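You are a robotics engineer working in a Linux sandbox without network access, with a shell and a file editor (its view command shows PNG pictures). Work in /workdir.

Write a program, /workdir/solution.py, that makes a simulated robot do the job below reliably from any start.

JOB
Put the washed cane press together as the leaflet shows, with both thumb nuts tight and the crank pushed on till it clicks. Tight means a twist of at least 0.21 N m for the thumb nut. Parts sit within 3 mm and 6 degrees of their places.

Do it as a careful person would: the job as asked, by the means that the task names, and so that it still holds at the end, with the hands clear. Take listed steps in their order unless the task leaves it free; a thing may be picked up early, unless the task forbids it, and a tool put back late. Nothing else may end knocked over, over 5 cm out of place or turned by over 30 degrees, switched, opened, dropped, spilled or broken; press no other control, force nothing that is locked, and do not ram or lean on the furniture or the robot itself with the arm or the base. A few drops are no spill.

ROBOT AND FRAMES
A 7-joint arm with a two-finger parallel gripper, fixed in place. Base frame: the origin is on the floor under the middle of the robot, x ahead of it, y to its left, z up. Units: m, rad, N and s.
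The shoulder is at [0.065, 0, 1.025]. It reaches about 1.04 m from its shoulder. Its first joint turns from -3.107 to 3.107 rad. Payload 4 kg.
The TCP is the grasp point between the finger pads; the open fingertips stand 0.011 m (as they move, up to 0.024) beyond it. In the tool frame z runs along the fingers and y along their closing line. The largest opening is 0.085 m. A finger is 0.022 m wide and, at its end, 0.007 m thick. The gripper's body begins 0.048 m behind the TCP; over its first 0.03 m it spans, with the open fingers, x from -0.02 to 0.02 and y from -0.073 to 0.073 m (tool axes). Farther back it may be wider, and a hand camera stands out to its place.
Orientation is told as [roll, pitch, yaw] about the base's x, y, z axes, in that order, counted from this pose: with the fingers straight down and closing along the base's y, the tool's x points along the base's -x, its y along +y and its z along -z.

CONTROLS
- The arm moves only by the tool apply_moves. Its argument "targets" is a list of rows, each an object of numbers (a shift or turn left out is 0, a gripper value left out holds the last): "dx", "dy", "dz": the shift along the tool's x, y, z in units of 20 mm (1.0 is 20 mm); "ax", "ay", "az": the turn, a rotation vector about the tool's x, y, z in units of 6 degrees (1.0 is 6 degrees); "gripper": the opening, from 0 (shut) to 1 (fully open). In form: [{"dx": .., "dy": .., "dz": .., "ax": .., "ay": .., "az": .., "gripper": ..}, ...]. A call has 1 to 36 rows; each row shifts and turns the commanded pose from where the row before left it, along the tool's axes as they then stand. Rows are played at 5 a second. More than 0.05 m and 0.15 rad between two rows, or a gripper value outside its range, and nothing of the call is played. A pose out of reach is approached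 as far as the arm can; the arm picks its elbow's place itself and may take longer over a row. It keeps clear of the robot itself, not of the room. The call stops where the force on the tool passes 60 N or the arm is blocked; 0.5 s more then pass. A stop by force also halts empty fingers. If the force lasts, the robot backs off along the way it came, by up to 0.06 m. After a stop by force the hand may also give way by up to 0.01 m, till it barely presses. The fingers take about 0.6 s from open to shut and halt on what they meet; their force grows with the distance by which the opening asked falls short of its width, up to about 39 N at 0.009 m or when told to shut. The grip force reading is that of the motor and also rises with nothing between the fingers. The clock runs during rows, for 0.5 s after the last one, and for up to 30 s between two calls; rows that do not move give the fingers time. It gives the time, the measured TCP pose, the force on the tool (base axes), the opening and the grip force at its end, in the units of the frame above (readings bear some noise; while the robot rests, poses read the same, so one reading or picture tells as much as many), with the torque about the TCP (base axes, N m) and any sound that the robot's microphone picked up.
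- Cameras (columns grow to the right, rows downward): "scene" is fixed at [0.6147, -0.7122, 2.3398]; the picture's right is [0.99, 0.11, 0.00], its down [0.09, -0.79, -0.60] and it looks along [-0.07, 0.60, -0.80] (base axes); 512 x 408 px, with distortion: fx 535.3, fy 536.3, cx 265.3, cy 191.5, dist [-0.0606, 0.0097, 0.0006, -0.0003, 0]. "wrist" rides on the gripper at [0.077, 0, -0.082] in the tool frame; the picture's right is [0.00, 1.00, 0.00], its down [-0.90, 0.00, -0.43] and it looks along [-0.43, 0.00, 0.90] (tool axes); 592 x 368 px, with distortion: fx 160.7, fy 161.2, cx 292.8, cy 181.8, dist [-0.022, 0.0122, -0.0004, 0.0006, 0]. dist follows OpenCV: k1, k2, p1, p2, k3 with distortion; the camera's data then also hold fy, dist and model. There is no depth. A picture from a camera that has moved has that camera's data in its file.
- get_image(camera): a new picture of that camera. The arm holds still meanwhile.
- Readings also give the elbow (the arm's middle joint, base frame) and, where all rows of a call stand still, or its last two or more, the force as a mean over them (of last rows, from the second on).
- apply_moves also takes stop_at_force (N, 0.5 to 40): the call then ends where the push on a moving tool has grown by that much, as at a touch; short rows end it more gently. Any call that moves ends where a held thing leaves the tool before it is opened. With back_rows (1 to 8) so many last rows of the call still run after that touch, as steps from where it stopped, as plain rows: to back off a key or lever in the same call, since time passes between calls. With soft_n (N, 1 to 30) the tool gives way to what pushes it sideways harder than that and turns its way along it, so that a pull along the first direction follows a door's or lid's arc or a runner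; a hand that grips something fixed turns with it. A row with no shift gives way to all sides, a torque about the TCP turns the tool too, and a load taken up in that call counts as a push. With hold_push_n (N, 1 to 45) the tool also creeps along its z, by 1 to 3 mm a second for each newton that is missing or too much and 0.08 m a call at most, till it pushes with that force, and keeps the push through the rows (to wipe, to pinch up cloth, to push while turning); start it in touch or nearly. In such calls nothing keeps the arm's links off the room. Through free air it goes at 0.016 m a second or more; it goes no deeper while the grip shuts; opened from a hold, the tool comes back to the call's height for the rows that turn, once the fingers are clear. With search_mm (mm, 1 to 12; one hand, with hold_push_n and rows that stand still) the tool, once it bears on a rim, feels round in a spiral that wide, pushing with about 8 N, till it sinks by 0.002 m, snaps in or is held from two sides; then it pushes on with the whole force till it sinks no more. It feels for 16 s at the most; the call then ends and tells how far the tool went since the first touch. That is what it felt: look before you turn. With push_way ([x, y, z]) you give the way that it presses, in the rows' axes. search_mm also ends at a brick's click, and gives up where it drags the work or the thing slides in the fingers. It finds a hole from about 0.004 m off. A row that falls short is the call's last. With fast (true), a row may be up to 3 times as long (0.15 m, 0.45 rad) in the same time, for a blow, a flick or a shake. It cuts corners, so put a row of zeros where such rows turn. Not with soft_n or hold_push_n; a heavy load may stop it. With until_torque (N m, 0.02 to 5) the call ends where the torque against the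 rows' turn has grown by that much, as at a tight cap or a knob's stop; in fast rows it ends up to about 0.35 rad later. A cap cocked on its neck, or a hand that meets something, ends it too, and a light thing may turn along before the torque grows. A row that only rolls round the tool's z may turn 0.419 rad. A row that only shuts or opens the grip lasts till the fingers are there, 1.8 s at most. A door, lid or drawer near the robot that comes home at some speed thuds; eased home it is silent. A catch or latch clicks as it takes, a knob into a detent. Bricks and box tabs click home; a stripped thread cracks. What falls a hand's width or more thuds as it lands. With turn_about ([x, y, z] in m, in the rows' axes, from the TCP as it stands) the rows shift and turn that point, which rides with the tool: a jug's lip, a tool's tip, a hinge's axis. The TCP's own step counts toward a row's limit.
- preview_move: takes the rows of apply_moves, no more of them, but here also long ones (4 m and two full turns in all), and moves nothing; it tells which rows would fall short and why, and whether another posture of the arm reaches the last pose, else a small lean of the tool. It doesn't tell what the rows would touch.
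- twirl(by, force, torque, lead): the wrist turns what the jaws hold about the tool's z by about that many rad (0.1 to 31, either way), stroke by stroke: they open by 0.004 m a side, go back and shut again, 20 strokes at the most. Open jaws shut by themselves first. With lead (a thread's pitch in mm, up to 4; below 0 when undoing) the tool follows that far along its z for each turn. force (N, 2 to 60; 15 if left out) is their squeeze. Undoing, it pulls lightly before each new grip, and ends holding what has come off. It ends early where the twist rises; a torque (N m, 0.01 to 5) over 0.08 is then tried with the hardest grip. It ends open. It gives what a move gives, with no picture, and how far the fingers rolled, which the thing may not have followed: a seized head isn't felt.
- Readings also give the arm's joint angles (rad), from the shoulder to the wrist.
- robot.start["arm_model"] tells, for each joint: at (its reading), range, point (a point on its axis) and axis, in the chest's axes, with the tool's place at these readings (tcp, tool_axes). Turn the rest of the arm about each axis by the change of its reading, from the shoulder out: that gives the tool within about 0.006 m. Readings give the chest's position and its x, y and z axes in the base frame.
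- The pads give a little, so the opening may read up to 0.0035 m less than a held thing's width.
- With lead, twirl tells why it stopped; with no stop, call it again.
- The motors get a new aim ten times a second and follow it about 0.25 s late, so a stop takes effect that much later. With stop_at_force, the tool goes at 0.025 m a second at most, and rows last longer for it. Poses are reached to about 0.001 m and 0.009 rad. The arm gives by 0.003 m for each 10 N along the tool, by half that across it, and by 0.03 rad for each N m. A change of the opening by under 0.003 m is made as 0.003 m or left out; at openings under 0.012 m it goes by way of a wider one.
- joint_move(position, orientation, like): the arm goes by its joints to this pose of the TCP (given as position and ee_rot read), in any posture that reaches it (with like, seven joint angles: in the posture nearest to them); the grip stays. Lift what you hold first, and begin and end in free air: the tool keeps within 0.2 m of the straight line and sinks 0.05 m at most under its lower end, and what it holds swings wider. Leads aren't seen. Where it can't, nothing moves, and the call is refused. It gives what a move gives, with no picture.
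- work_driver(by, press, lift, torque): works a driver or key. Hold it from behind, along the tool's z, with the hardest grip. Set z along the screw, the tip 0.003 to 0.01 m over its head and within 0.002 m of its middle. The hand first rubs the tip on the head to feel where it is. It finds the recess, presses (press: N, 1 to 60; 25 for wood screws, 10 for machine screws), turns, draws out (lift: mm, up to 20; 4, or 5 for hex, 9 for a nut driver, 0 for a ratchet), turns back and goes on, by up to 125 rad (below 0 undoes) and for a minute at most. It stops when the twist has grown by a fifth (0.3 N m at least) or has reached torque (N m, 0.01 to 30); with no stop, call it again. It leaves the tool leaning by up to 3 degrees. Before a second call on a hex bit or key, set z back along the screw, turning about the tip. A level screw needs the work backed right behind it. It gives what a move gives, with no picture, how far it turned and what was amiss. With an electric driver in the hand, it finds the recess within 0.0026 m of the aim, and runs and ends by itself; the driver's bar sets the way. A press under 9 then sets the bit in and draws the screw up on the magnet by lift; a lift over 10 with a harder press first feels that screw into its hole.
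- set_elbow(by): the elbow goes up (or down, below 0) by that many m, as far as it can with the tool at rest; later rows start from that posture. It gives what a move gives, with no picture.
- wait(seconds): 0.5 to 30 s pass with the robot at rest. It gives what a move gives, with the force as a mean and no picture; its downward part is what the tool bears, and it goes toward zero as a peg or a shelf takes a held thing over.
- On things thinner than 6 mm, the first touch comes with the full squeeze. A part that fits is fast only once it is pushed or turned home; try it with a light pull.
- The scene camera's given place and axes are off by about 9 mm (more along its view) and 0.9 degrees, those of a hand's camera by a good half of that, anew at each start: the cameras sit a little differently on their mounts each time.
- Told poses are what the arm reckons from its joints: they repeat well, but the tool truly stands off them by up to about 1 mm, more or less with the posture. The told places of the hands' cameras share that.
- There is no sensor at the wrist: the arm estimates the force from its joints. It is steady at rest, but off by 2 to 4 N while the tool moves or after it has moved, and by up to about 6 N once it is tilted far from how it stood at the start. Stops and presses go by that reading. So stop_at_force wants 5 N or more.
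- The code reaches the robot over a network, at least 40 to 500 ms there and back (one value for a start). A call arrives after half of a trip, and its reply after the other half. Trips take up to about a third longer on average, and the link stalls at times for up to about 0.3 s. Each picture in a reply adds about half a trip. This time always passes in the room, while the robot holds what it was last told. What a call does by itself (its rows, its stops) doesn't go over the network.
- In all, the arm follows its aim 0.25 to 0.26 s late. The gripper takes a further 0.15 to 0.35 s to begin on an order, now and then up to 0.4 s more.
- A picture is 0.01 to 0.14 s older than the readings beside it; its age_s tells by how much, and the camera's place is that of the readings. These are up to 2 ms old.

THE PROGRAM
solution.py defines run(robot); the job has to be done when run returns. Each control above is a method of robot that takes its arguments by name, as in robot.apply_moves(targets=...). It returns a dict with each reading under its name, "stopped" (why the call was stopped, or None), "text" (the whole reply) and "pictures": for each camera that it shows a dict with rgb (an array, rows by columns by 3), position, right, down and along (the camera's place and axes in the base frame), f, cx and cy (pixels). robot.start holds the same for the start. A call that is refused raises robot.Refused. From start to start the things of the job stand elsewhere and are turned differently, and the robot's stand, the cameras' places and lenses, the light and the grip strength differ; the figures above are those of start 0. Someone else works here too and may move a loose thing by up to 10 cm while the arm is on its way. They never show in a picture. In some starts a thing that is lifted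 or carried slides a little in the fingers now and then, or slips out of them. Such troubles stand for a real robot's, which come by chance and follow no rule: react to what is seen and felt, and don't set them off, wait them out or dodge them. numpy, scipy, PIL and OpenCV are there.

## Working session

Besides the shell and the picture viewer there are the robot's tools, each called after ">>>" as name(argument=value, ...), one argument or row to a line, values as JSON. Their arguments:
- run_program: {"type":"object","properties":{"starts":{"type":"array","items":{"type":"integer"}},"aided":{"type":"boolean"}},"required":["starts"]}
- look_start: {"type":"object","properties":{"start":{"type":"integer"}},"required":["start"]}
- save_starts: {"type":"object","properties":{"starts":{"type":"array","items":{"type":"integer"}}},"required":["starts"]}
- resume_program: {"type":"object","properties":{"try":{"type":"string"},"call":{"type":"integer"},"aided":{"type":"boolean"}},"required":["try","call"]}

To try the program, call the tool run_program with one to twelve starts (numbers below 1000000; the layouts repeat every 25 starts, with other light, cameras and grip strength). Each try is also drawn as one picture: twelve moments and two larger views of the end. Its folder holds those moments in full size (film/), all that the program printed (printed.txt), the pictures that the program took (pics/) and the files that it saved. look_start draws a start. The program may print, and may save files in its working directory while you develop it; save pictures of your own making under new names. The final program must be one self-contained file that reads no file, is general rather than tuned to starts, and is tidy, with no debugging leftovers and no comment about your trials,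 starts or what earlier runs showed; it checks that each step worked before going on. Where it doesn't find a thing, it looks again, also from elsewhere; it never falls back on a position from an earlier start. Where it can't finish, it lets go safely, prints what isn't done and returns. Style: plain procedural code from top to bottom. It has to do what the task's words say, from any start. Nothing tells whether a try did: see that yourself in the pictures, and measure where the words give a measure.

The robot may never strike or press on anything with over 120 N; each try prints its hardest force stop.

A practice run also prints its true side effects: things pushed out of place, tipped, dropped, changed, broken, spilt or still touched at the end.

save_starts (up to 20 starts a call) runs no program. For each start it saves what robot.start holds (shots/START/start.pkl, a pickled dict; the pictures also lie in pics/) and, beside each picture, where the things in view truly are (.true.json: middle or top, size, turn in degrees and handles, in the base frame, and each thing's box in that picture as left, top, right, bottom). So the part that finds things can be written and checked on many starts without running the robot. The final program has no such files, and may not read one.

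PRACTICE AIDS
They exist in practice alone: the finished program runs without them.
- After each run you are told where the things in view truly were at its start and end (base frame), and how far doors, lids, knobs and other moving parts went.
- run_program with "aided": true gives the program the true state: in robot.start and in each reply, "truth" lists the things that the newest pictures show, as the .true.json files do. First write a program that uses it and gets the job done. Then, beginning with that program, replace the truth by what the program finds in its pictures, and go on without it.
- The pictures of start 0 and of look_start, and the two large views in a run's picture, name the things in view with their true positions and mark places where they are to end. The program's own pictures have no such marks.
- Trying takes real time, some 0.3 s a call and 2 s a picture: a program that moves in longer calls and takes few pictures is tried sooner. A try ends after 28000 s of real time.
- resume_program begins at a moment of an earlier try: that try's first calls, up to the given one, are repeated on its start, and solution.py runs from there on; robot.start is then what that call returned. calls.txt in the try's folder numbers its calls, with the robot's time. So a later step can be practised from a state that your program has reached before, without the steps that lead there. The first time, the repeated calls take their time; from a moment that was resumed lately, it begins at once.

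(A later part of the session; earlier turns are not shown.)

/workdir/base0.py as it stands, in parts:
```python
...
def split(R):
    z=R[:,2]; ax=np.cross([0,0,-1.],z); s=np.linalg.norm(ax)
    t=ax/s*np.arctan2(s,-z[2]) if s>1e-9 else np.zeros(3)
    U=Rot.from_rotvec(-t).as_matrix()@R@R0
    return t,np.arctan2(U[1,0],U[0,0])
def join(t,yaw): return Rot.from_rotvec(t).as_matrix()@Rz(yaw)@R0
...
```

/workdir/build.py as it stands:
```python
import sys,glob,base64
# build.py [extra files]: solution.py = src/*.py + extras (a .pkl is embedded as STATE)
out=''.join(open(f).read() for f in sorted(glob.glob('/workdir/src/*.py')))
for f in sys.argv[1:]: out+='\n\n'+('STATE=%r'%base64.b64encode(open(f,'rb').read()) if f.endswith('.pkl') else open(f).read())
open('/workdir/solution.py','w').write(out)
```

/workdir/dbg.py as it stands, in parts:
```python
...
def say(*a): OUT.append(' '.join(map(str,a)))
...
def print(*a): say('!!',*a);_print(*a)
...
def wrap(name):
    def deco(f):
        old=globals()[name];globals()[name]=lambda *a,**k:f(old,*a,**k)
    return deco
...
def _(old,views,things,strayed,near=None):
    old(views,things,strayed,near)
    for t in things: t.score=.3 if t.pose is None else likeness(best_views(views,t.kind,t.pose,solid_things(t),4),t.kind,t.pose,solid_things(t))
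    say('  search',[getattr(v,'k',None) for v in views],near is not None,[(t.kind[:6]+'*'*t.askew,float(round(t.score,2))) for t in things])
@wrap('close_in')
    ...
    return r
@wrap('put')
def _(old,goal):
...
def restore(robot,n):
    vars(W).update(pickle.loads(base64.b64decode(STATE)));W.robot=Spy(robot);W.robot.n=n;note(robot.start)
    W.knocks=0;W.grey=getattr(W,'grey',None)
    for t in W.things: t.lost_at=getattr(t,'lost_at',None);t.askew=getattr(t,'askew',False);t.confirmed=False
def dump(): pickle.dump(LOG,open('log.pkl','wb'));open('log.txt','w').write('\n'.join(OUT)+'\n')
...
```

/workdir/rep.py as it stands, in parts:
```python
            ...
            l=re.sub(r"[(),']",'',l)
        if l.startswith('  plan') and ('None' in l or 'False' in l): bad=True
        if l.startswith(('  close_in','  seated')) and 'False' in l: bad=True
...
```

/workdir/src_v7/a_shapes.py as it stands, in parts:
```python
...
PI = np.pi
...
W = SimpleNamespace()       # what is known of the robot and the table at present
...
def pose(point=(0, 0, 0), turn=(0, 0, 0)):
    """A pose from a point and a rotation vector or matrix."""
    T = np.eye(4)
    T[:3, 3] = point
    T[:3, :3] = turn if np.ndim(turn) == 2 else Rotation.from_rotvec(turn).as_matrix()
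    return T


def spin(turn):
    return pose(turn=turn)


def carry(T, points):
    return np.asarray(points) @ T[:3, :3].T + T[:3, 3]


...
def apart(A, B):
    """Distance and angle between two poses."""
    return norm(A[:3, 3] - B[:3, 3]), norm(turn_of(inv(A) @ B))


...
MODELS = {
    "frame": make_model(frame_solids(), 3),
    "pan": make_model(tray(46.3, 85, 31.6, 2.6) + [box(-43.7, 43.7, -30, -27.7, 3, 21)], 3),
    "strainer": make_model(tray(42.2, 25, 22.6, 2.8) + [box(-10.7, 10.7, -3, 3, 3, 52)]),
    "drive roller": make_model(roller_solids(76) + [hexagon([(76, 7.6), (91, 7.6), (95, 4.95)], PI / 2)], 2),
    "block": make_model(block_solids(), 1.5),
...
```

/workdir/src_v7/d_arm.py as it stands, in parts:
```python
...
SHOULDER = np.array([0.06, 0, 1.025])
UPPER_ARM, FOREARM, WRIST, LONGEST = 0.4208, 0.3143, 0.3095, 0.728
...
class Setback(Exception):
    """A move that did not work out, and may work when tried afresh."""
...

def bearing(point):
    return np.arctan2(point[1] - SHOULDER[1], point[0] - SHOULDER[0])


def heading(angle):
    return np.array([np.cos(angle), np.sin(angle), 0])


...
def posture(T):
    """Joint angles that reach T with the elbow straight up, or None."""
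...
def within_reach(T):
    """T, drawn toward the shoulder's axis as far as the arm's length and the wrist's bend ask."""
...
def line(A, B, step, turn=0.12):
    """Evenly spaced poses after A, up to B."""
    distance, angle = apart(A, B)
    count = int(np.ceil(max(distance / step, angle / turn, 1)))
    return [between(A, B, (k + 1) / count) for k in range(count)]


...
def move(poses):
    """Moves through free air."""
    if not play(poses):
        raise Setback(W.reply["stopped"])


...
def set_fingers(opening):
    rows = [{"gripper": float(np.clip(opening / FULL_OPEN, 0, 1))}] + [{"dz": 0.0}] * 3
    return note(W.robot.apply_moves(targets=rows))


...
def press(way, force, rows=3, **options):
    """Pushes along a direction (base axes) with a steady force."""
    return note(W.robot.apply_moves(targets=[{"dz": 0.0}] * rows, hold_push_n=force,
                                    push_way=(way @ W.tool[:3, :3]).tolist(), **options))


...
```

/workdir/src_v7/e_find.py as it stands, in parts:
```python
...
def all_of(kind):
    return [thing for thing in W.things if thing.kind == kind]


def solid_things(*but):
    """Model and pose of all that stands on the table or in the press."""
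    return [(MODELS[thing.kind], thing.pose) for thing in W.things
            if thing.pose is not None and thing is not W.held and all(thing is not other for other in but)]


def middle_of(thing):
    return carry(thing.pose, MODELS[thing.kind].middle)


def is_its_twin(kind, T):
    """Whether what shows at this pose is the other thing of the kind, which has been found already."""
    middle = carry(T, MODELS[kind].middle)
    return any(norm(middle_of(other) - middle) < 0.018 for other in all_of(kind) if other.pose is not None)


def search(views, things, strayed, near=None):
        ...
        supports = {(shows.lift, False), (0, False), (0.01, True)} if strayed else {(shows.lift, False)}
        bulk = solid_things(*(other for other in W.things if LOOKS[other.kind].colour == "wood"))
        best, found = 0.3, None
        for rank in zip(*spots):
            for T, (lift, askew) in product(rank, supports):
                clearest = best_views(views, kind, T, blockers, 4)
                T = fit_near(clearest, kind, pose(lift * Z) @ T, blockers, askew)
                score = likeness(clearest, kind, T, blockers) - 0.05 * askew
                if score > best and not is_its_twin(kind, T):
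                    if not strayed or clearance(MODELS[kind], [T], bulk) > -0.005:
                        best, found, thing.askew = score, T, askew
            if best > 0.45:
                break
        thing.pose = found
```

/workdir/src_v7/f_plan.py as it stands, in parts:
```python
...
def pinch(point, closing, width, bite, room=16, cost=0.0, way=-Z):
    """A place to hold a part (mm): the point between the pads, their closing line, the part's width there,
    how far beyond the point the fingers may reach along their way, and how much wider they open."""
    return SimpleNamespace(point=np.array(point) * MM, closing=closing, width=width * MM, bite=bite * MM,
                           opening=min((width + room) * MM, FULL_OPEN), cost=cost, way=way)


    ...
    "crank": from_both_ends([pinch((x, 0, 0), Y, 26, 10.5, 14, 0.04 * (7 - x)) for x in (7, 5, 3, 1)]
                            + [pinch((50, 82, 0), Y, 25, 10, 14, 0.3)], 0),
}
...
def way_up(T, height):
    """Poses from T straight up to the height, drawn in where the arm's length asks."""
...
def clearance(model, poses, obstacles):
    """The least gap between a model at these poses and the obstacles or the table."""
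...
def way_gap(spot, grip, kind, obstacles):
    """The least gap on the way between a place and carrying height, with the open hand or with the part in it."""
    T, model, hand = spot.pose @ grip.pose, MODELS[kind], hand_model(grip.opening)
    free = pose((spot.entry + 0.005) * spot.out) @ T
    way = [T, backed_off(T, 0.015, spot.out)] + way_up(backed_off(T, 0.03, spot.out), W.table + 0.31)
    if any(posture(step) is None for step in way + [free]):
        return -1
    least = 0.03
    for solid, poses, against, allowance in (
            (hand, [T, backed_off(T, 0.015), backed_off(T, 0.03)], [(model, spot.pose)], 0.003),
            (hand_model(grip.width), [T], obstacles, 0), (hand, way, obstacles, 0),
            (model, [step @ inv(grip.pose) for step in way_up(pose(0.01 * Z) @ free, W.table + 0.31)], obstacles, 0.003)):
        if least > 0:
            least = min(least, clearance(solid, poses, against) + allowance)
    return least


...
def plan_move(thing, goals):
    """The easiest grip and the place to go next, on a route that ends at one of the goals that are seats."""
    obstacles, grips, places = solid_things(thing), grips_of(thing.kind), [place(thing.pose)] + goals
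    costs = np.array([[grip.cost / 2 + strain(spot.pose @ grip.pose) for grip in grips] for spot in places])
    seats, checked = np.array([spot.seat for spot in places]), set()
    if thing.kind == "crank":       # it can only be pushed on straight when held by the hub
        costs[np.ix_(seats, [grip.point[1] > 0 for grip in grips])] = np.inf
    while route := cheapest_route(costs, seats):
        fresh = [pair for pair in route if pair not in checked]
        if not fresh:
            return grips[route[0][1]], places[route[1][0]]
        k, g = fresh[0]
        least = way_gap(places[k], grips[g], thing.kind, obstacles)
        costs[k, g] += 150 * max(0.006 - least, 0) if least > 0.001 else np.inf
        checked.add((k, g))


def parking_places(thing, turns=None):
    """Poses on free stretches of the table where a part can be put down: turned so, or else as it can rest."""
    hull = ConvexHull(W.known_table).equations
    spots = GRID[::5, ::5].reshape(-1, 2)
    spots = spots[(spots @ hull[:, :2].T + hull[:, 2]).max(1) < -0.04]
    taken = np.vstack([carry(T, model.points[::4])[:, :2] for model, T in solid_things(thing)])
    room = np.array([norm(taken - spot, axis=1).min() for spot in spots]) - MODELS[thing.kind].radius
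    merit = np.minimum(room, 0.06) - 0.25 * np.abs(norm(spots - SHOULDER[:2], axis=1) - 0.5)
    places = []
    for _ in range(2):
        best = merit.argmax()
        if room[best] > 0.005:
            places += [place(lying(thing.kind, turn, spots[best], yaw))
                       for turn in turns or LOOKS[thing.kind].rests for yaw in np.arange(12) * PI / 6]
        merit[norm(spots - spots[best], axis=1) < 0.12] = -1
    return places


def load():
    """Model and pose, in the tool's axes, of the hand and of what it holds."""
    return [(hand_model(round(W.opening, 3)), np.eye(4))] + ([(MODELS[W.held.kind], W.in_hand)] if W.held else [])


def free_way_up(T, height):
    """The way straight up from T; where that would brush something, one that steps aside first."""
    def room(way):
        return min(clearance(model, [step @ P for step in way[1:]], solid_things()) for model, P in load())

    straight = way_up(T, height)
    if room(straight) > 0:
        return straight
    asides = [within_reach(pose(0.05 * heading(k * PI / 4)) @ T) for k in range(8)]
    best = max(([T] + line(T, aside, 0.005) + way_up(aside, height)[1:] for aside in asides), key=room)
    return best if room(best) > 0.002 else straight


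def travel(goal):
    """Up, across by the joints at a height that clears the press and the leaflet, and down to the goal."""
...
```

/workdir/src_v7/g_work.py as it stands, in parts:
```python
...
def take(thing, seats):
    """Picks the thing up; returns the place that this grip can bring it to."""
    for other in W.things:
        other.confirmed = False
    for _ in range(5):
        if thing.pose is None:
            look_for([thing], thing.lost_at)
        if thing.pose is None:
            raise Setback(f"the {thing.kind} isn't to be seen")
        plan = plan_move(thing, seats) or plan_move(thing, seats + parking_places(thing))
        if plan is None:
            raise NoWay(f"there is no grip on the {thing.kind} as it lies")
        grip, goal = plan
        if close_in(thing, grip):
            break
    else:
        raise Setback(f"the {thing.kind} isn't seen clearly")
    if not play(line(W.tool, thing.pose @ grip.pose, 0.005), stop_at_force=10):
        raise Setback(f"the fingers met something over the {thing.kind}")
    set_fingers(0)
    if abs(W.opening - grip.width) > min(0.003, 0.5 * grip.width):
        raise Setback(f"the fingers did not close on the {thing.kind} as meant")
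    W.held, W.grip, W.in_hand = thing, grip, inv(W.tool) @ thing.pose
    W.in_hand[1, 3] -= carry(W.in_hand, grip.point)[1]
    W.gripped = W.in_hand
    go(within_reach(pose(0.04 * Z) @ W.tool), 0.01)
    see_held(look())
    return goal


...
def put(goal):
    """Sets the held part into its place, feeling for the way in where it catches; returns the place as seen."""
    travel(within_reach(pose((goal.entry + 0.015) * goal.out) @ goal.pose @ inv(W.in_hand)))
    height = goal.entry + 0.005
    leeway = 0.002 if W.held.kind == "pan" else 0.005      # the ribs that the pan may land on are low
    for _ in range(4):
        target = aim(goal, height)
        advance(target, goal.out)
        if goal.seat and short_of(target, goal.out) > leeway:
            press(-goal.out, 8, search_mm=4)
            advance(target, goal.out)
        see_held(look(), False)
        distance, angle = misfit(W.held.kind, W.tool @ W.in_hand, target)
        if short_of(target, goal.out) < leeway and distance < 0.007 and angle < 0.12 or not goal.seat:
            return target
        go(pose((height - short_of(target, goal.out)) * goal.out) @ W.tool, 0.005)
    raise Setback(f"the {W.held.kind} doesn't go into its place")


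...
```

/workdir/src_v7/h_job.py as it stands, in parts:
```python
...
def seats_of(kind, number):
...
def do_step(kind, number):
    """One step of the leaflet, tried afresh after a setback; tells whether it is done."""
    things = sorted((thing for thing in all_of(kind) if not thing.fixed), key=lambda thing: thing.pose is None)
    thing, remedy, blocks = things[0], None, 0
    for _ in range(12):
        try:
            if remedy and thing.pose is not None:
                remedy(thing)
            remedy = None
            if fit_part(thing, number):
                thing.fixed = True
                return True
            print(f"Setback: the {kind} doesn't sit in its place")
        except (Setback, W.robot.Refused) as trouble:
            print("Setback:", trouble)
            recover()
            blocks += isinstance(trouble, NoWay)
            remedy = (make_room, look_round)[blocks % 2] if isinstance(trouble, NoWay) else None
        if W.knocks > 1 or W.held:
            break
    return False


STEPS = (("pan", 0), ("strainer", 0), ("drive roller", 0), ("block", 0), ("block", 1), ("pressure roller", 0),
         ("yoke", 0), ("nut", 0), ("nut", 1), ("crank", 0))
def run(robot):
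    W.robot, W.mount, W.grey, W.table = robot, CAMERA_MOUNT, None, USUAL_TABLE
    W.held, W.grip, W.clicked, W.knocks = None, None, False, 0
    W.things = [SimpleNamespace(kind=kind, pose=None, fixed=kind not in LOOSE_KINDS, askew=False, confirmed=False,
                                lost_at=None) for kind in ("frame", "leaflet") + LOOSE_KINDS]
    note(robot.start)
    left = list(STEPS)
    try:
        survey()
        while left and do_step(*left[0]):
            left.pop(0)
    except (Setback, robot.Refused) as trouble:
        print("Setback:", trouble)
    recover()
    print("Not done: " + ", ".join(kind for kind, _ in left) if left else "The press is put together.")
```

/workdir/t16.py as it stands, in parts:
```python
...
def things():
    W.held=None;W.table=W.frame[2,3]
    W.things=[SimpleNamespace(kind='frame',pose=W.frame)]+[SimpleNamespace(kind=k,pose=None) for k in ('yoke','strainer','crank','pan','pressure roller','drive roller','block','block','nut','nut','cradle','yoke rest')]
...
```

```bash
cd /workdir && python - <<'E'
import re
def sub(f,a,b,n=1):
    t=open(f).read();assert t.count(a)==n,(f,a,t.count(a));open(f,'w').write(t.replace(a,b))
F='src/f_plan.py'
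sub(F,"""                            + [pinch((50, 82, 0), Y, 25, 10, 14, 0.3)], 0),""",
"""                            + [pinch((x, 82, 0), Y, 25, 10, 14, 0.006 * x) for x in (50, 80)]
                            + [pinch((23.6, 45, 0), X, 6.4, 9, 16, 0.8)], 0),""")
sub(F,"""    \"\"\"The least gap on the way between a place and carrying height, with the open hand or with the part in it.\"\"\"""",
"""    \"\"\"The least gap on the way up from a place, for the open hand and for the part that it lifts.\"\"\"""")
sub(F,"""            (model, [step @ inv(grip.pose) for step in way_up(pose(0.01 * Z) @ free, W.table + 0.31)], obstacles, 0.003)):""",
"""            (model, [pose(h * Z) @ free @ inv(grip.pose) for h in (0.01, 0.03, 0.05)], obstacles, 0.003)):""")
sub(F,"""    merit = np.minimum(room, 0.06) - 0.25 * np.abs(norm(spots - SHOULDER[:2], axis=1) - 0.5)
""","""    merit = (np.minimum(room, 0.06) - 0.25 * np.abs(norm(spots - SHOULDER[:2], axis=1) - 0.5)
             - 0.05 * norm(spots - middle_of(thing)[:2], axis=1))
""")
sub(F,"""def free_way_up(T, height):
    \"\"\"The way straight up from T; where that would brush something, one that steps aside first.\"\"\"
    def room(way):
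        return min(clearance(model, [step @ P for step in way[1:]], solid_things()) for model, P in load())

    straight = way_up(T, height)
    if room(straight) > 0:
        return straight
    asides = [within_reach(pose(0.05 * heading(k * PI / 4)) @ T) for k in range(8)]
    best = max(([T] + line(T, aside, 0.005) + way_up(aside, height)[1:] for aside in asides), key=room)
    return best if room(best) > 0.002 else straight
""","""def room_along(way):
    \"\"\"The least gap that the hand and what it holds keep from all else at these tool poses.\"\"\"
    return min(clearance(model, [T @ P for T in way], solid_things()) for model, P in load())


def free_way_up(T, height):
    \"\"\"The way straight up from T; where that would brush something, one that steps aside first.\"\"\"
    straight = way_up(T, height)
    if room_along(straight[1:]) > 0:
        return straight
    asides = [within_reach(pose(0.05 * heading(k * PI / 4)) @ T) for k in range(8)]
    best = max((line(T, aside, 0.005) + way_up(aside, height)[1:] for aside in asides), key=room_along)
    return [T] + best if room_along(best) > 0.002 else straight
""")
open(F,'a').write('''

def at_height(T, height):
    return within_reach(pose((height - T[2, 3]) * Z) @ T)


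def least_height(T):
    """The TCP's height at which the load passes over the loose things, and the forearm over the press."""
    foot = min(carry(T @ P, model.corners)[:, 2].min() for model, P in load())
    return W.table + max(T[2, 3] - foot + 0.065, WRIST * T[2, 2] + 0.29)


def stops_beside_press(goal):
    """Where a part passes on its way to a seat: round to the side of the press, far from the table's edge."""
    now, then = carry(inv(W.frame), [W.tool[:3, 3], goal[:3, 3]])
    if now[2] > 0.2 or (then[2] < 0.15 and now[1] < -0.11):
        return []
    side = np.copysign(0.19, now[0] + then[0])
    spots = [(side, np.clip(now[1], -0.13, 0.1))] * int(abs(now[0]) < 0.19) + [(side, then[1])]
    return [within_reach(pose(carry(W.frame, [*spot, now[2]]), goal[:3, :3])) for spot in spots]


def low_way(stops):
    """Poses through the stops along the joints' arcs, no higher than need be; None where there is no such way."""
    if any(posture(stop) is None for stop in stops):
        return None
    ends = [(T[:2, 3], room_along([at_height(T, max(T[2, 3], least_height(T)))])) for T in (stops[0], stops[-1])]
    arc, heights = [], [stops[0][2, 3]]
    for A, B in zip(stops, stops[1:]):
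        count = 1 + int(max(apart(A, B)[0] / 0.02, np.abs(posture(B) - posture(A)).max() / 0.1))
        for T in map(tool_at, np.linspace(posture(A), posture(B), count + 1)[1:]):
            margin = min(0.02, *(0.8 * room + 0.2 * norm(T[:2, 3] - spot) for spot, room in ends))
            height = max(heights[-1], least_height(T), B[2, 3])
            while room_along([at_height(T, height)]) < margin and height < W.table + 0.4:
                height += 0.015
            arc.append(T)
            heights.append(height)
    way = [stops[0]] + [at_height(*pair) for pair in zip([stops[0]] + arc, heights[1:] + heights[-1:])] + [stops[-1]]
    way = [T for A, B in zip(way, way[1:]) for T in line(A, B, 0.03)]
    joints = [W.reply["joint angles"]] + [posture(T) for T in way]
    smooth = all(q is not None for q in joints) and np.abs(np.diff(joints, axis=0)).max() < 0.4
    return way if smooth and room_along(way) > 0.001 else None


def bring(goal):
    """Brings the held part to just short of its place, low over the table so that it can't fall far."""
    T = within_reach(pose((goal.entry + 0.015) * goal.out) @ goal.pose @ inv(W.in_hand))
    way = low_way([W.tool, *(stops_beside_press(T) if goal.seat else []), T])
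    if way:
        move(way)
    else:
        travel(T)
''')
G='src/g_work.py';H='src/h_job.py';E='src/e_find.py'
sub(G,"""    travel(within_reach(pose((goal.entry + 0.015) * goal.out) @ goal.pose @ inv(W.in_hand)))
""","    bring(goal)\n")
sub(H,"""    travel(within_reach(pose((goal.entry + 0.015) * goal.out) @ goal.pose @ inv(W.in_hand)))
""","    bring(goal)\n")
sub(E,"""def is_its_twin(kind, T):
    \"\"\"Whether what shows at this pose is the other thing of the kind, which has been found already.\"\"\"
    middle = carry(T, MODELS[kind].middle)
    return any(norm(middle_of(other) - middle) < 0.018 for other in all_of(kind) if other.pose is not None)
""","""def is_something_else(thing, T):
    \"\"\"Whether what shows at this pose is the other thing of its kind, or has been mistaken for it before.\"\"\"
    known = thing.mistaken + [middle_of(other) for other in all_of(thing.kind) if other.pose is not None]
    return any(norm(carry(T, MODELS[thing.kind].middle) - middle) < 0.018 for middle in known)
""")
sub(E,"not is_its_twin(kind, T)","not is_something_else(thing, T)")
sub(G,"""    set_fingers(0)
    if abs(W.opening - grip.width)""","""    set_fingers(0)
    if thing.confirmed and W.opening < 0.25 * grip.width:
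        thing.mistaken.append(middle_of(thing))
        thing.pose = None
    if abs(W.opening - grip.width)""")
sub(G,"""            raise Setback(f"the {thing.kind} isn't to be seen")""","""            raise Unseen(f"the {thing.kind} isn't to be seen")""")
sub('src/d_arm.py',"""def bearing(point):""","""class Unseen(Setback):
    \"\"\"A search of the whole table that found nothing.\"\"\"


def bearing(point):""")
sub(H,"thing, remedy, blocks = things[0], None, 0","thing, remedy, blocks, searches = things[0], None, 0, 0")
sub(H,"""            blocks += isinstance(trouble, NoWay)
""","""            blocks += isinstance(trouble, NoWay)
            searches += isinstance(trouble, Unseen)
""")
sub(H,"if W.knocks > 1 or W.held:","if W.knocks > 1 or W.held or searches > 2:")
sub(H,"""                                lost_at=None) for kind""","""                                lost_at=None, mistaken=[]) for kind""")
sub('dbg.py',"t.confirmed=False","t.confirmed=False;t.mistaken=[]")
E
cat > t60.py <<'E'
from dev import *
import dev
G=dev._g
def run_one(run):
    fs=sorted(glob.glob(f'runs/{run}/state_*.pkl'),key=lambda f:int(f.split('_')[-1][:-4]))
    out=[]
    for f,(kind,n) in zip(fs,STEPS):
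        vars(W).update(pickle.load(open(f,'rb')))
        for t in W.things: t.mistaken=[]
        G['see_shaft']=lambda:0.2
        thing=sorted((t for t in all_of(kind) if not t.fixed),key=lambda t:t.pose is None)[0]
        if thing.pose is None: continue
        seats=seats_of(kind,n)
        plan=plan_move(thing,seats) or plan_move(thing,seats+parking_places(thing))
        if plan is None: out.append(kind+' NOPLAN');continue
        grip,goal=plan
        W.held,W.grip,W.in_hand,W.opening=thing,grip,inv(grip.pose),grip.width
        W.tool=within_reach(pose(.04*Z)@thing.pose@grip.pose);W.reply={'joint angles':posture(W.tool)}
        T=within_reach(pose((goal.entry+.015)*goal.out)@goal.pose@inv(W.in_hand))
        t0=time.process_time();way=low_way([W.tool,*(stops_beside_press(T) if goal.seat else []),T]);dt=time.process_time()-t0
        if way is None: out.append(kind[:3]+' NONE');continue
        P=np.array([carry(inv(W.frame)@T@W.in_hand,MODELS[kind].middle) for T in way])
        hi=P[:,2]>.135
        first=P[hi][0] if hi.any() else None
        PATHS.append((kind,P))
        out.append('%s%s %d/%d%s pk%d %.1fs'%(kind[:3],'' if goal.seat else '(park)',hi.sum(),len(way),'' if first is None else '@%d,%d'%(first[0]*100,first[1]*100),P[:,2].max()*100,dt))
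    return run[-3:]+' '+' | '.join(out)
PATHS=[]
if __name__=='__main__':
    from multiprocessing import Pool
    runs=[r.split('/')[1] for a in sys.argv[1:] for r in sorted(glob.glob(f'runs/{a}*'))]
    for l in Pool(6).imap(run_one,runs): print(l,flush=True)
E
nproc; time OMP_NUM_THREADS=1 OPENBLAS_NUM_THREADS=1 python t60.py 040
```

```text
2
154 pan 20/38@-21,-3 pk26 0.1s | str 18/30@-15,-7 pk27 0.1s | dri 20/28@20,0 pk28 0.1s | blo 21/39@-18,1 pk26 0.1s | blo 17/34@-19,0 pk23 0.1s | pre 20/28@19,0 pk28 0.1s | yok 20/48@-18,-1 pk27 0.2s | nut 21/35@-19,2 pk26 0.1s | nut 17/33@-19,-2 pk26 0.1s | cra 0/20 pk12 0.1s
155 pan 19/47@-19,-3 pk26 0.1s | str 18/27@-14,-7 pk27 0.1s | dri 20/27@21,0 pk26 0.1s | blo 21/34@-19,1 pk26 0.1s | blo 17/39@-19,-1 pk23 0.1s | pre 19/25@19,0 pk26 0.1s | yok 20/36@-20,0 pk27 0.1s | nut 21/35@-19,1 pk27 0.1s | nut 17/32@-19,-3 pk26 0.1s | cra 0/22 pk12 0.1s
156 pan 19/61@-19,-1 pk26 0.2s | str 39/43@3,15 pk25 0.1s | dri 20/28@20,0 pk28 0.1s | blo 21/33@-19,0 pk26 0.1s | blo 38/43@-12,-13 pk23 0.1s | pre 20/26@19,0 pk28 0.1s | yok 24/42@-18,2 pk27 0.1s | nut 21/40@-19,2 pk27 0.1s | nut 17/27@-19,-3 pk26 0.1s | cra 0/16 pk12 0.1s
157 pan 19/28@-18,-3 pk26 0.1s | str 17/42@-14,-7 pk27 0.1s | dri 20/28@20,0 pk28 0.1s | blo 17/42@18,-2 pk24 0.1s | blo 21/34@18,-2 pk26 0.1s | pre 20/29@19,0 pk28 0.2s | yok 20/31@-19,1 pk27 0.1s | nut 21/38@-19,2 pk26 0.1s | nut 17/28@-19,-3 pk26 0.1s | cra 0/19 pk12 0.1s
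158 pan 20/63@-19,-1 pk26 0.2s | str 16/40@-14,-8 pk25 0.1s | dri 20/24@21,0 pk28 0.1s | blo 21/31@-19,0 pk26 0.1s | blo 21/37@19,0 pk26 0.1s | pre 19/28@19,0 pk28 0.1s | yok 18/48@-18,0 pk27 0.1s | nut 17/40@19,1 pk26 0.2s | nut 17/28@-19,-3 pk26 0.1s | cra 0/19 pk12 0.1s
159 pan 20/57@-19,-1 pk26 0.2s | str 16/41@14,-7 pk25 0.1s | dri 20/24@20,0 pk28 0.1s | blo 17/31@19,-1 pk26 0.1s | blo 17/34@-19,0 pk23 0.1s | pre 20/29@19,1 pk28 0.1s | yok 20/47@-19,0 pk27 0.1s | nut 21/33@-19,3 pk26 0.2s | nut 29/37@-7,-17 pk26 0.1s | cra 0/17 pk12 0.1s
160 pan 20/58@-19,-1 pk26 0.1s | str 17/25@-15,-11 pk25 0.1s | dri 20/25@20,-1 pk26 0.1s | blo 21/37@-19,0 pk26 0.1s | blo 33/38@0,-15 pk23 0.1s | pre 20/29@19,0 pk26 0.1s | yok 19/49@-19,0 pk27 0.1s | nut 21/32@-19,3 pk27 0.1s | nut 17/32@-19,-3 pk26 0.1s | cra 0/17 pk12 0.1s
161 pan 33/40@-10,-14 pk26 0.1s | str 16/43@-14,-7 pk27 0.1s | dri 19/33@20,0 pk28 0.1s | blo 17/36@19,0 pk26 0.1s | blo 17/32@-19,0 pk23 0.1s | pre 20/48@19,0 pk28 0.2s | yok 20/44@-19,0 pk27 0.1s | nut 21/31@-19,3 pk27 0.1s | nut 17/22@-19,-2 pk26 0.1s | cra(park) 26/42@18,5 pk27 0.2s
162 pan 20/60@-19,-1 pk26 0.2s | str 18/36@-14,-7 pk27 0.1s | dri 20/23@20,0 pk28 0.1s | blo 17/42@19,-1 pk26 0.1s | blo 17/27@-19,0 pk23 0.1s | pre 20/27@19,1 pk28 0.1s | yok 18/39@-19,0 pk27 0.1s | nut 21/36@-19,2 pk26 0.1s | nut 17/30@-19,-3 pk26 0.1s | cra 0/15 pk12 0.1s
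163 pan 20/53@-19,-2 pk26 0.2s | str 18/51@-14,-7 pk27 0.1s | dri 20/23@21,0 pk28 0.1s | blo 17/44@19,-1 pk26 0.1s | blo 17/27@-19,0 pk23 0.1s | pre 20/28@19,0 pk28 0.1s | yok 19/41@-19,0 pk27 0.1s | nut 21/34@-19,3 pk26 0.1s | nut 17/30@-19,-3 pk26 0.1s | cra 0/18 pk12 0.1s
164 pan 19/34@-19,-3 pk26 0.1s | str 18/38@-14,-7 pk27 0.1s | dri 19/27@20,0 pk26 0.1s | blo 17/44@19,-1 pk26 0.2s | blo 17/30@-19,0 pk23 0.1s | pre NONE | yok 18/52@-19,0 pk27 0.1s | nut 21/28@-19,3 pk26 0.1s | nut 17/26@-19,-2 pk26 0.1s | cra 0/20 pk12 0.1s
165 pan 19/55@-19,-1 pk26 0.2s | str 16/54@-14,-8 pk25 0.2s | dri 20/23@21,0 pk28 0.1s | blo 17/37@19,0 pk26 0.1s | blo NONE | pre 20/28@19,0 pk28 0.1s | yok 19/34@-19,0 pk27 0.1s | nut 21/34@-19,2 pk26 0.1s | nut 17/28@-19,-3 pk26 0.1s | cra 0/18 pk12 0.1s
real	0m48.926s
user	1m18.272s
sys	0m0.191s
```

```bash
cd /workdir && python - <<'E'
import re
F='src/f_plan.py';t=open(F).read()
a=t.index('def stops_beside_press');b=t.index('def low_way')
t=t[:a]+'''def stops_round_press(goal):
    """The tool's stops on the way to a seat: round the front of the press to where the part is turned and brought in.
    For a seat on top that is the press's side, far from the table's edge."""
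    now, then = carry(inv(W.frame), [W.tool[:3, 3], goal[:3, 3]])
    if now[2] > 0.2:
        return []
    first = np.arctan2(now[0], -now[1])
    last = np.arctan2(then[0], -then[1]) if then[2] < 0.15 else np.copysign(PI / 2, now[0] + then[0])
    corners = [angle for angle in np.array([-1, 1]) * np.sign(last - first) * PI / 4
               if (angle - first) * (last - angle) > 0 and abs(angle - first) > 0.35]
    stops = []
    for angle in corners + [last]:
        ray = np.array([np.sin(angle), -np.cos(angle)])
        spot = carry(W.frame, [*(ray / np.abs(ray).max() * [0.19, 0.16]), now[2]])
        swung = spin((bearing(spot) - bearing(W.tool[:3, 3])) * Z) @ W.tool
        stops.append(within_reach(pose(spot, swung[:3, :3])))
    return stops + [within_reach(pose(spot, goal[:3, :3]))]


'''+t[b:]
t=t.replace("stops_beside_press","stops_round_press").replace("apart(A, B)[0] / 0.02, np.abs(posture(B) - posture(A)).max() / 0.1)","apart(A, B)[0] / 0.027, np.abs(posture(B) - posture(A)).max() / 0.11)")
open(F,'w').write(t)
E
sed -i 's/stops_beside_press/stops_round_press/; s/Pool(6)/Pool(2)/' t60.py; time OMP_NUM_THREADS=1 OPENBLAS_NUM_THREADS=1 python t60.py 040 | sed 's/ 0\.[0-9]s//g'
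```

```text
154 pan 24/41@-23,7 pk26 | str 0/26 pk10 | dri 16/25@20,0 pk28 | blo 17/35@-18,0 pk26 | blo 14/31@-18,0 pk23 | pre 16/29@19,0 pk28 | yok 42/44@-8,-15 pk27 | nut 17/30@-19,0 pk26 | nut 14/31@-18,0 pk26 | cra 0/22 pk12
155 pan 43/54@-18,-8 pk26 | str 0/21 pk9 | dri 14/23@20,0 pk26 | blo 17/29@-19,0 pk26 | blo 14/40@-18,0 pk23 | pre 15/25@19,0 pk26 | yok 16/35@-19,0 pk27 | nut 17/30@-19,0 pk27 | nut 14/28@-19,0 pk26 | cra 0/29 pk12
156 pan 17/55@-19,8 pk26 | str 36/41@3,15 pk15 | dri 16/24@20,0 pk28 | blo 17/29@-18,0 pk26 | blo 29/33@-11,-10 pk23 | pre 16/26@19,0 pk28 | yok 35/45@-18,0 pk26 | nut 17/38@-18,0 pk27 | nut 14/24@-18,0 pk26 | cra 0/18 pk12
157 pan 26/31@-16,-3 pk26 | str 34/39@-7,10 pk25 | dri 16/24@20,0 pk28 | blo 14/38@18,-1 pk24 | blo 18/31@18,-1 pk26 | pre 19/21@15,4 pk28 | yok 16/27@-18,0 pk27 | nut 17/30@-18,0 pk26 | nut 14/25@-18,0 pk26 | cra 0/21 pk12
158 pan 17/51@-19,8 pk26 | str 0/49 pk9 | dri 16/21@20,0 pk28 | blo 17/30@-18,0 pk26 | blo 18/38@19,0 pk26 | pre 17/28@19,0 pk28 | yok 16/55@-18,0 pk27 | nut 14/32@19,0 pk26 | nut 14/26@-18,0 pk26 | cra 0/21 pk12
159 pan 17/49@-19,8 pk26 | str 24/31@10,10 pk13 | dri 16/20@20,0 pk28 | blo 14/29@18,0 pk26 | blo 14/29@-18,0 pk23 | pre 16/22@19,0 pk28 | yok 16/54@-18,0 pk27 | nut 17/33@-18,0 pk26 | nut 14/33@-18,0 pk26 | cra 0/19 pk12
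160 pan 17/49@-19,8 pk26 | str 0/20 pk10 | dri 15/20@20,0 pk26 | blo 17/34@-18,0 pk26 | blo 30/34@0,-16 pk23 | pre 18/22@16,3 pk26 | yok 15/49@-19,0 pk27 | nut 17/36@-18,0 pk27 | nut 14/30@-19,0 pk26 | cra 0/19 pk12
161 pan 38/44@-11,-11 pk26 | str 20/32@-11,-14 pk13 | dri 15/26@20,0 pk28 | blo 14/37@18,0 pk26 | blo 14/35@-19,0 pk23 | pre 16/43@19,0 pk28 | yok 16/49@-18,0 pk27 | nut 17/33@-18,0 pk27 | nut 14/20@-18,0 pk26 | cra(park) 23/37@19,5 pk27
162 pan 17/48@-19,8 pk26 | str 0/27 pk12 | dri 16/19@20,0 pk28 | blo 14/36@19,0 pk26 | blo 14/29@-19,0 pk23 | pre 16/23@19,0 pk28 | yok 15/45@-18,0 pk27 | nut 17/33@-18,0 pk26 | nut 14/27@-18,0 pk26 | cra 0/20 pk12
163 pan 17/50@-19,8 pk26 | str 0/40 pk9 | dri 16/20@20,0 pk28 | blo 14/39@19,0 pk26 | blo 14/25@-18,0 pk23 | pre 16/24@19,0 pk28 | yok 15/43@-18,0 pk27 | nut 17/35@-19,0 pk26 | nut 14/29@-18,0 pk26 | cra 0/19 pk12
164 pan 33/37@-19,-9 pk26 | str 0/31 pk10 | dri 14/20@20,0 pk26 | blo 14/39@19,0 pk26 | blo 14/27@-18,0 pk23 | pre 16/21@18,0 pk26 | yok 15/54@-18,0 pk27 | nut 17/25@-19,0 pk26 | nut 14/27@-19,0 pk26 | cra 0/26 pk12
165 pan 18/51@-19,8 pk26 | str 0/47 pk12 | dri 16/21@20,0 pk28 | blo 14/33@18,0 pk26 | blo NONE | pre 16/24@19,0 pk28 | yok 15/34@-18,0 pk27 | nut 17/31@-18,0 pk26 | nut 14/25@-18,0 pk26 | cra 0/18 pk12
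real	0m39.747s
user	1m15.381s
sys	0m0.172s
```

```bash
cd /workdir && python - <<'E'
def sub(f,a,b,n=1):
    t=open(f).read();assert t.count(a)==n,(f,a,t.count(a));open(f,'w').write(t.replace(a,b))
F='src/f_plan.py'
sub(F,'''def stops_round_press(goal):
    """The tool's stops on the way to a seat: round the front of the press to where the part is turned and brought in.
    For a seat on top that is the press's side, far from the table's edge."""''','''def stops_round_press(goal, like):
    """The tool's stops, held like this pose, on its way round the front of the press to where it goes in to the goal.
    For a goal on top that is the press's side, far from the table's edge."""''')
sub(F,"swung = spin((bearing(spot) - bearing(W.tool[:3, 3])) * Z) @ W.tool","swung = spin((bearing(spot) - bearing(like[:3, 3])) * Z) @ like")
sub(F,'''    way = low_way([W.tool, *(stops_round_press(T) if goal.seat else []), T])
    if way:
        move(way)
''','''    routes = [stops_round_press(T, like) for like in (W.tool, T)] if goal.seat else [[]]
    ways = list(filter(None, (low_way([W.tool, *stops, T]) for stops in routes)))
    if ways:
        move(min(ways, key=lambda way: sum((step[2, 3] - W.table) ** 3 for step in way)))
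''')
sub('t60.py',"""        T=within_reach(pose((goal.entry+.015)*goal.out)@goal.pose@inv(W.in_hand))
        t0=time.process_time();way=low_way([W.tool,*(stops_round_press(T) if goal.seat else []),T]);dt=time.process_time()-t0
""","""        got=[None];G['move']=lambda w:got.append(w);G['travel']=lambda T:None
        t0=time.process_time();bring(goal);way=got[-1];dt=time.process_time()-t0
        if way is None: print(run,kind,posture(W.tool).round(2),posture(goal.pose@grip.pose).round(2),carry(inv(W.frame),W.tool[:3,3]).round(3))
""")
sub('t60.py',"""out.append('%s%s %d/%d%s pk%d %.1fs'%(kind[:3],'' if goal.seat else '(park)',hi.sum(),len(way),'' if first is None else '@%d,%d'%(first[0]*100,first[1]*100),P[:,2].max()*100,dt))""",
"""
        if hi.sum()>(20 if kind not in('crank','strainer') else 0) or len(way)>60: out.append('%s%s %d/%d%s pk%d'%(kind[:3],'' if goal.seat else '(park)',hi.sum(),len(way),'' if first is None else '@%d,%d'%(first[0]*100,first[1]*100),P[:,2].max()*100))""")
E
time OMP_NUM_THREADS=1 OPENBLAS_NUM_THREADS=1 python t60.py 040 039 038
```

```text
154 pan 21/34@-22,7 pk26 | yok 34/37@-9,-14 pk27
155 
156 str 36/41@3,15 pk15 | blo 29/33@-11,-10 pk23 | yok 21/63@-18,0 pk27
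157 pan 26/31@-16,-3 pk26 | str 34/39@-6,10 pk25
158 
159 str 24/31@10,10 pk13
160 blo 30/34@0,-16 pk23
161 pan 38/44@-11,-11 pk26 | cra(park) 23/37@19,5 pk27
162 
163 
164 pan 27/31@-18,-8 pk26
165 blo NONE
140 
146 cra(park) 20/32@19,6 pk27
148 pan 40/49@-11,-10 pk26 | blo 37/57@-12,-12 pk26
149 pre 20/70@18,0 pk28 | yok 33/51@-13,12 pk27
150 blo NONE
151 
152 str 12/20@-9,-10 pk13 | blo 61/63@-1,9 pk26
153 
137 
138 
139 pan 27/31@-18,-8 pk26
140 block NOPLAN | block NOPLAN
141 str 34/38@-9,10 pk25
142 
143 pan 23/30@-16,-1 pk26 | nut 26/29@-7,9 pk26
144 cra(park) 23/44@16,-3 pk27
145 blo 28/31@10,-10 pk26
146 block NOPLAN | block NOPLAN
040_start165 block [ 0.58  0.71  0.    2.39 -0.33 -0.8   0.02] [ 0.78  0.46  0.    2.26  0.02 -0.42 -0.01] [ 0.114 -0.077  0.084]
039_start150 block [ 1.14  1.1   0.    1.09  0.99  1.07 -1.98] [ 0.49  0.55  0.    2.05  0.69 -0.35 -0.46] [-0.075  0.096  0.084]
147 cra(park) 24/44@19,6 pk27
148 pan 40/49@-11,-10 pk26
real	2m3.509s
user	3m45.310s
sys	0m0.183s
```

```bash
cd /workdir && python - <<'E'
def sub(f,a,b,n=1):
    t=open(f).read();assert t.count(a)==n,(f,a,t.count(a));open(f,'w').write(t.replace(a,b))
F='src/f_plan.py'
sub(F,"for like in (W.tool, T)] if goal.seat else [[]]","for like in (W.tool, T)] + ([] if goal.seat else [[]])")
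sub('dbg.py',"@wrap('put')","""@wrap('bring')
def _(old,goal):
    n,t=W.robot.n,W.reply['t'];T=within_reach(pose((goal.entry+.015)*goal.out)@goal.pose@inv(W.in_hand));kind=W.held.kind;thing=W.held
    try: old(goal)
    except Setback:
        say('!! lost at',None if thing.lost_at is None else (carry(inv(W.frame),thing.lost_at)*1e3).round());raise
    q=posture(W.tool);d=apart(W.tool,T)
    say('  bring #%d..%d %.1fs off %.1f mm %.1f deg dq %.2f'%(n,W.robot.n,W.reply['t']-t,d[0]*1e3,np.degrees(d[1]),9 if q is None else np.abs(q-W.reply['joint angles']).max()))
@wrap('put')""")
sub('dbg.py',"""    say('  search',""","""    if strayed: say('  found at',[None if t.pose is None else ((carry(inv(W.frame),middle_of(t))*1e3).round().tolist(),round(np.degrees(np.arccos(t.pose[2,2])))) for t in things])
    say('  search',""")
sub('rep.py',"        if l.startswith('  plan')","""        if l.startswith('  found'): bad=True
        if l.startswith('  bring'): p=l.split();bad=float(p[4])>3 or float(p[6])>1.5 or float(p[9])>.3
        if l.startswith('  plan')""")
E
OMP_NUM_THREADS=1 OPENBLAS_NUM_THREADS=1 python t60.py 040_start161 039_start146 038_start144 038_start147; python build.py && python t45.py; python build.py dbg.py && python -c "import ast;ast.parse(open('/workdir/solution.py').read());print('ok')"
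```

```text
161 pan 38/44@-11,-11 pk26 | cra(park) 23/37@19,5 pk27
146 cra(park) 20/32@19,6 pk27
144 cra(park) 23/44@16,-3 pk27
147 cra(park) 24/44@19,6 pk27
unused globals ['run']
attrs never read []
long lines []
1729 lines
ok
```

```bash
cd /workdir && cat > t61.py <<'E'
from dev import *
import dev
G=dev._g
for run in sys.argv[1:]:
    fs=sorted(glob.glob(f'runs/{run}/state_*.pkl'),key=lambda f:int(f.split('_')[-1][:-4]))
    vars(W).update(pickle.load(open(fs[9],'rb')));G['see_shaft']=lambda:0.2
    thing=all_of('crank')[0];seats=seats_of('crank',0)
    pp=parking_places(thing)
    print(run,'crank',carry(inv(W.frame),middle_of(thing)).round(2),'spots',{tuple(carry(inv(W.frame)@p.pose,MODELS['crank'].middle).round(2)[:2].tolist()) for p in pp},'hull',carry(inv(W.frame),np.c_[W.known_table,W.known_table[:,0]])[:,:2].min(0).round(2),carry(inv(W.frame),np.c_[W.known_table,W.known_table[:,0]])[:,:2].max(0).round(2))
    grip,goal=plan_move(thing,seats+pp)
    W.held,W.grip,W.in_hand,W.opening=thing,grip,inv(grip.pose),grip.width
    W.tool=within_reach(pose(.04*Z)@thing.pose@grip.pose);W.reply={'joint angles':posture(W.tool)}
    T=within_reach(pose((goal.entry+.015)*goal.out)@goal.pose@inv(W.in_hand))
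    for like in (W.tool,T):
        stops=[W.tool,*stops_round_press(T,like),T];way=low_way(stops)
        print([carry(inv(W.frame),s[:3,3]).round(2).tolist() for s in stops],None if way is None else [int((s[2,3]-W.table)*100) for s in way])
E
python t61.py 040_start161 039_start146 038_start144 038_start147
```

```text
040_start161 crank [ 0.42 -0.05  0.01] spots {(-0.2, 0.0), (-0.23, -0.14)} hull [-0.56 -0.27] [0.47 0.13]
[[0.37, -0.09, 0.07], [0.19, -0.16, 0.07], [-0.19, -0.16, 0.07], [-0.19, -0.05, 0.07], [-0.19, -0.05, 0.07], [-0.17, -0.05, 0.06]] [9, 9, 9, 9, 9, 9, 9, 9, 9, 9, 9, 11, 14, 17, 20, 22, 25, 25, 27, 28, 28, 28, 28, 28, 28, 28, 28, 28, 28, 28, 28, 28, 28, 28, 28, 28, 28, 28, 28, 28, 28, 25, 23, 20, 17, 14, 11, 8, 6]
[[0.37, -0.09, 0.07], [0.19, -0.16, 0.07], [-0.19, -0.16, 0.07], [-0.19, -0.05, 0.07], [-0.19, -0.05, 0.07], [-0.17, -0.05, 0.06]] [9, 9, 9, 9, 9, 9, 9, 9, 9, 9, 11, 14, 17, 20, 22, 25, 26, 27, 27, 28, 28, 28, 28, 28, 28, 28, 28, 28, 28, 28, 28, 28, 28, 28, 28, 28, 28, 28, 25, 23, 20, 17, 14, 11, 8, 6]
039_start146 crank [ 0.38 -0.05  0.01] spots {(-0.21, 0.14), (-0.19, -0.0)} hull [-0.51 -0.2 ] [0.44 0.21]
[[0.33, -0.08, 0.07], [0.19, -0.16, 0.07], [-0.19, -0.16, 0.07], [-0.19, -0.04, 0.07], [-0.19, -0.04, 0.07], [-0.15, -0.04, 0.06]] [9, 9, 9, 9, 9, 9, 9, 9, 9, 9, 9, 9, 11, 14, 16, 18, 21, 23, 25, 27, 28, 28, 28, 28, 28, 28, 28, 28, 28, 28, 28, 28, 28, 28, 28, 28, 28, 28, 28, 28, 28, 28, 28, 28, 28, 28, 28, 25, 23, 20, 17, 14, 11, 8, 6]
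[[0.33, -0.08, 0.07], [0.19, -0.16, 0.07], [-0.19, -0.16, 0.07], [-0.19, -0.04, 0.07], [-0.19, -0.04, 0.07], [-0.15, -0.04, 0.06]] [9, 9, 9, 9, 9, 9, 9, 9, 9, 9, 9, 11, 14, 17, 20, 22, 25, 25, 27, 28, 28, 28, 28, 28, 28, 28, 28, 28, 28, 28, 28, 28, 28, 28, 28, 28, 28, 28, 28, 28, 25, 23, 20, 17, 14, 11, 8, 6]
038_start144 crank [ 0.4  -0.14  0.01] spots {(-0.22, -0.14), (0.32, -0.17)} hull [-0.51 -0.23] [0.43 0.22]
[[0.38, -0.19, 0.07], [-0.19, -0.16, 0.07], [-0.19, -0.16, 0.07], [-0.19, -0.16, 0.07], [-0.17, -0.17, 0.06]] [9, 9, 9, 9, 9, 9, 9, 9, 9, 9, 9, 9, 9, 9, 11, 14, 16, 19, 22, 24, 27, 27, 27, 28, 28, 28, 28, 28, 28, 28, 28, 28, 28, 28, 28, 28, 28, 28, 28, 28, 28, 28, 25, 23, 20, 17, 14, 11, 8, 6]
[[0.38, -0.19, 0.07], [-0.19, -0.16, 0.07], [-0.19, -0.16, 0.07], [-0.19, -0.16, 0.07], [-0.17, -0.17, 0.06]] [9, 9, 9, 9, 9, 9, 9, 9, 9, 9, 9, 9, 9, 9, 11, 14, 16, 19, 22, 24, 27, 27, 28, 28, 28, 28, 28, 28, 28, 28, 28, 28, 28, 28, 28, 28, 28, 28, 28, 25, 23, 20, 17, 14, 11, 8, 6]
038_start147 crank [ 0.41 -0.06  0.01] spots {(-0.24, -0.06), (0.15, -0.2)} hull [-0.37 -0.29] [0.45 0.19]
[[0.39, -0.11, 0.07], [0.19, -0.16, 0.07], [-0.19, -0.16, 0.07], [-0.19, -0.08, 0.07], [-0.19, -0.08, 0.07], [-0.21, -0.11, 0.06]] [9, 9, 9, 9, 9, 9, 9, 9, 9, 9, 9, 9, 12, 14, 17, 20, 23, 25, 25, 27, 28, 28, 28, 28, 28, 28, 28, 28, 28, 28, 28, 28, 28, 28, 28, 28, 28, 28, 25, 23, 20, 17, 14, 11, 9, 6]
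[[0.39, -0.11, 0.07], [0.19, -0.16, 0.07], [-0.19, -0.16, 0.07], [-0.19, -0.08, 0.07], [-0.19, -0.08, 0.07], [-0.21, -0.11, 0.06]] [9, 9, 9, 9, 9, 9, 9, 9, 9, 9, 9, 9, 12, 14, 17, 20, 23, 25, 25, 27, 28, 28, 28, 28, 28, 28, 28, 28, 28, 28, 28, 28, 28, 28, 28, 28, 28, 28, 25, 23, 20, 17, 14, 11, 9, 6]
```

```bash
cd /workdir && python - <<'E'
def sub(f,a,b,n=1):
    t=open(f).read();assert t.count(a)==n,(f,a,t.count(a));open(f,'w').write(t.replace(a,b))
F='src/f_plan.py'
sub(F,"- 0.05 * norm(spots - middle_of(thing)[:2], axis=1))\n    places = []\n    for _ in range(2):","- 0.1 * norm(spots - middle_of(thing)[:2], axis=1))\n    places = []\n    for _ in range(3):")
sub(F,"""    seats, checked = np.array([spot.seat for spot in places]), set()
""","""    costs += [[1.5 * apart(spot.pose, thing.pose)[0]] for spot in places]
    seats, checked = np.array([spot.seat for spot in places]), set()
""")
E
time python t61.py 040_start161 039_start146 038_start144 038_start147 | cut -c1-250; cat > t62.py <<'E'
from dev import *
import dev
G=dev._g
vars(W).update(pickle.load(open('crank171.pkl','rb')));G['see_shaft']=lambda:0.2
thing=all_of('crank')[0];seats=seats_of('crank',0);t0=time.time()
grip,goal=plan_move(thing,seats) or plan_move(thing,seats+parking_places(thing));print(time.time()-t0)
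print(grip.point,goal.seat,carry(inv(W.frame),goal.pose[:3,3]))
W.held,W.grip,W.in_hand,W.opening=thing,grip,inv(grip.pose),grip.width
W.tool=within_reach(pose(.04*Z)@thing.pose@grip.pose);W.reply={'joint angles':posture(W.tool)}
G['move']=lambda w:print([int((s[2,3]-W.table)*100) for s in w],room_along(w));G['travel']=lambda T:print('travel',room_along(free_way_up(W.tool,W.table+.3)[1:]))
bring(goal)
E
python t62.py
```

```text
040_start161 crank [ 0.42 -0.05  0.01] spots {(-0.21, -0.13), (-0.2, 0.0), (0.38, -0.04)} hull [-0.56 -0.27] [0.47 0.13]
[[0.37, -0.09, 0.07], [0.19, -0.03, 0.07], [0.19, -0.03, 0.07], [0.33, -0.07, 0.06]] [9, 9, 9, 9, 9, 9, 9, 9, 9, 9, 9, 9, 9, 9, 9, 9, 9, 9, 7, 6]
[[0.37, -0.09, 0.07], [0.19, -0.03, 0.07], [0.19, -0.03, 0.07], [0.33, -0.07, 0.06]] [9, 9, 9, 9, 9, 9, 9, 9, 9, 9, 9, 9, 9, 9, 9, 9, 7, 6]
039_start146 crank [ 0.38 -0.05  0.01] spots {(0.37, -0.02), (-0.19, -0.0), (0.19, -0.12)} hull [-0.51 -0.2 ] [0.44 0.21]
[[0.33, -0.08, 0.07], [0.19, -0.07, 0.07], [0.19, -0.07, 0.07], [0.25, -0.11, 0.06]] [9, 9, 9, 9, 9, 9, 9, 9, 9, 9, 9, 9, 9, 9, 9, 9, 9, 9, 9, 9, 9, 9, 11, 14, 17, 20, 22, 25, 25, 25, 25, 25, 25, 25, 25, 25, 25, 25, 25, 25, 25, 22, 20, 17, 14, 11, 8,
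[[0.33, -0.08, 0.07], [0.19, -0.07, 0.07], [0.19, -0.07, 0.07], [0.25, -0.11, 0.06]] [9, 9, 9, 9, 9, 9, 9, 9, 9, 9, 9, 9, 9, 9, 9, 9, 9, 9, 9, 9, 9, 9, 9, 9, 9, 9, 11, 13, 15, 15, 15, 15, 15, 12, 10, 8, 6]
038_start144 crank [ 0.4  -0.14  0.01] spots {(-0.21, -0.1), (0.17, -0.17), (0.32, -0.17)} hull [-0.51 -0.23] [0.43 0.22]
[[0.38, -0.19, 0.07], [0.19, -0.09, 0.07], [0.19, -0.09, 0.07], [0.37, -0.2, 0.06]] [9, 9, 9, 9, 9, 9, 9, 9, 9, 9, 9, 9, 9, 9, 9, 9, 11, 13, 15, 18, 20, 23, 25, 25, 25, 25, 25, 25, 25, 25, 25, 25, 25, 22, 20, 17, 14, 11, 8, 6]
[[0.38, -0.19, 0.07], [0.19, -0.09, 0.07], [0.19, -0.09, 0.07], [0.37, -0.2, 0.06]] [9, 9, 9, 9, 9, 9, 9, 9, 9, 9, 9, 9, 9, 9, 9, 9, 9, 9, 9, 9, 9, 9, 9, 9, 9, 11, 14, 17, 20, 22, 25, 25, 25, 25, 25, 25, 25, 25, 25, 25, 25, 25, 25, 25, 25, 22, 20, 17
038_start147 crank [ 0.41 -0.06  0.01] spots {(-0.24, -0.06), (0.15, -0.2), (-0.23, -0.18)} hull [-0.37 -0.29] [0.45 0.19]
[[0.39, -0.11, 0.07], [0.19, -0.13, 0.07], [0.19, -0.13, 0.07], [0.21, -0.17, 0.06]] [9, 9, 9, 9, 9, 9, 9, 9, 9, 9, 9, 9, 9, 9, 9, 9, 9, 9, 9, 9, 9, 9, 9, 9, 9, 9, 9, 9, 9, 9, 9, 9, 9, 9, 9, 9, 8, 6]
[[0.39, -0.11, 0.07], [0.19, -0.13, 0.07], [0.19, -0.13, 0.07], [0.21, -0.17, 0.06]] [9, 9, 9, 9, 9, 9, 9, 9, 9, 9, 9, 9, 9, 9, 9, 9, 9, 9, 9, 9, 9, 9, 9, 9, 9, 9, 9, 8, 6]
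17.66474676132202
[0.05  0.082 0.   ] False [-0.12883019 -0.02264259  0.01294326]
[9, 9, 9, 9, 7, 6] 0.004093985413117483
real	0m34.814s
user	0m42.418s
sys	0m0.084s
```

```bash
cd /workdir && python build.py && python t45.py; python build.py dbg.py && python -c "import ast;ast.parse(open('/workdir/solution.py').read());print('ok')"
```

```text
unused globals ['run']
attrs never read []
long lines []
1730 lines
ok
```

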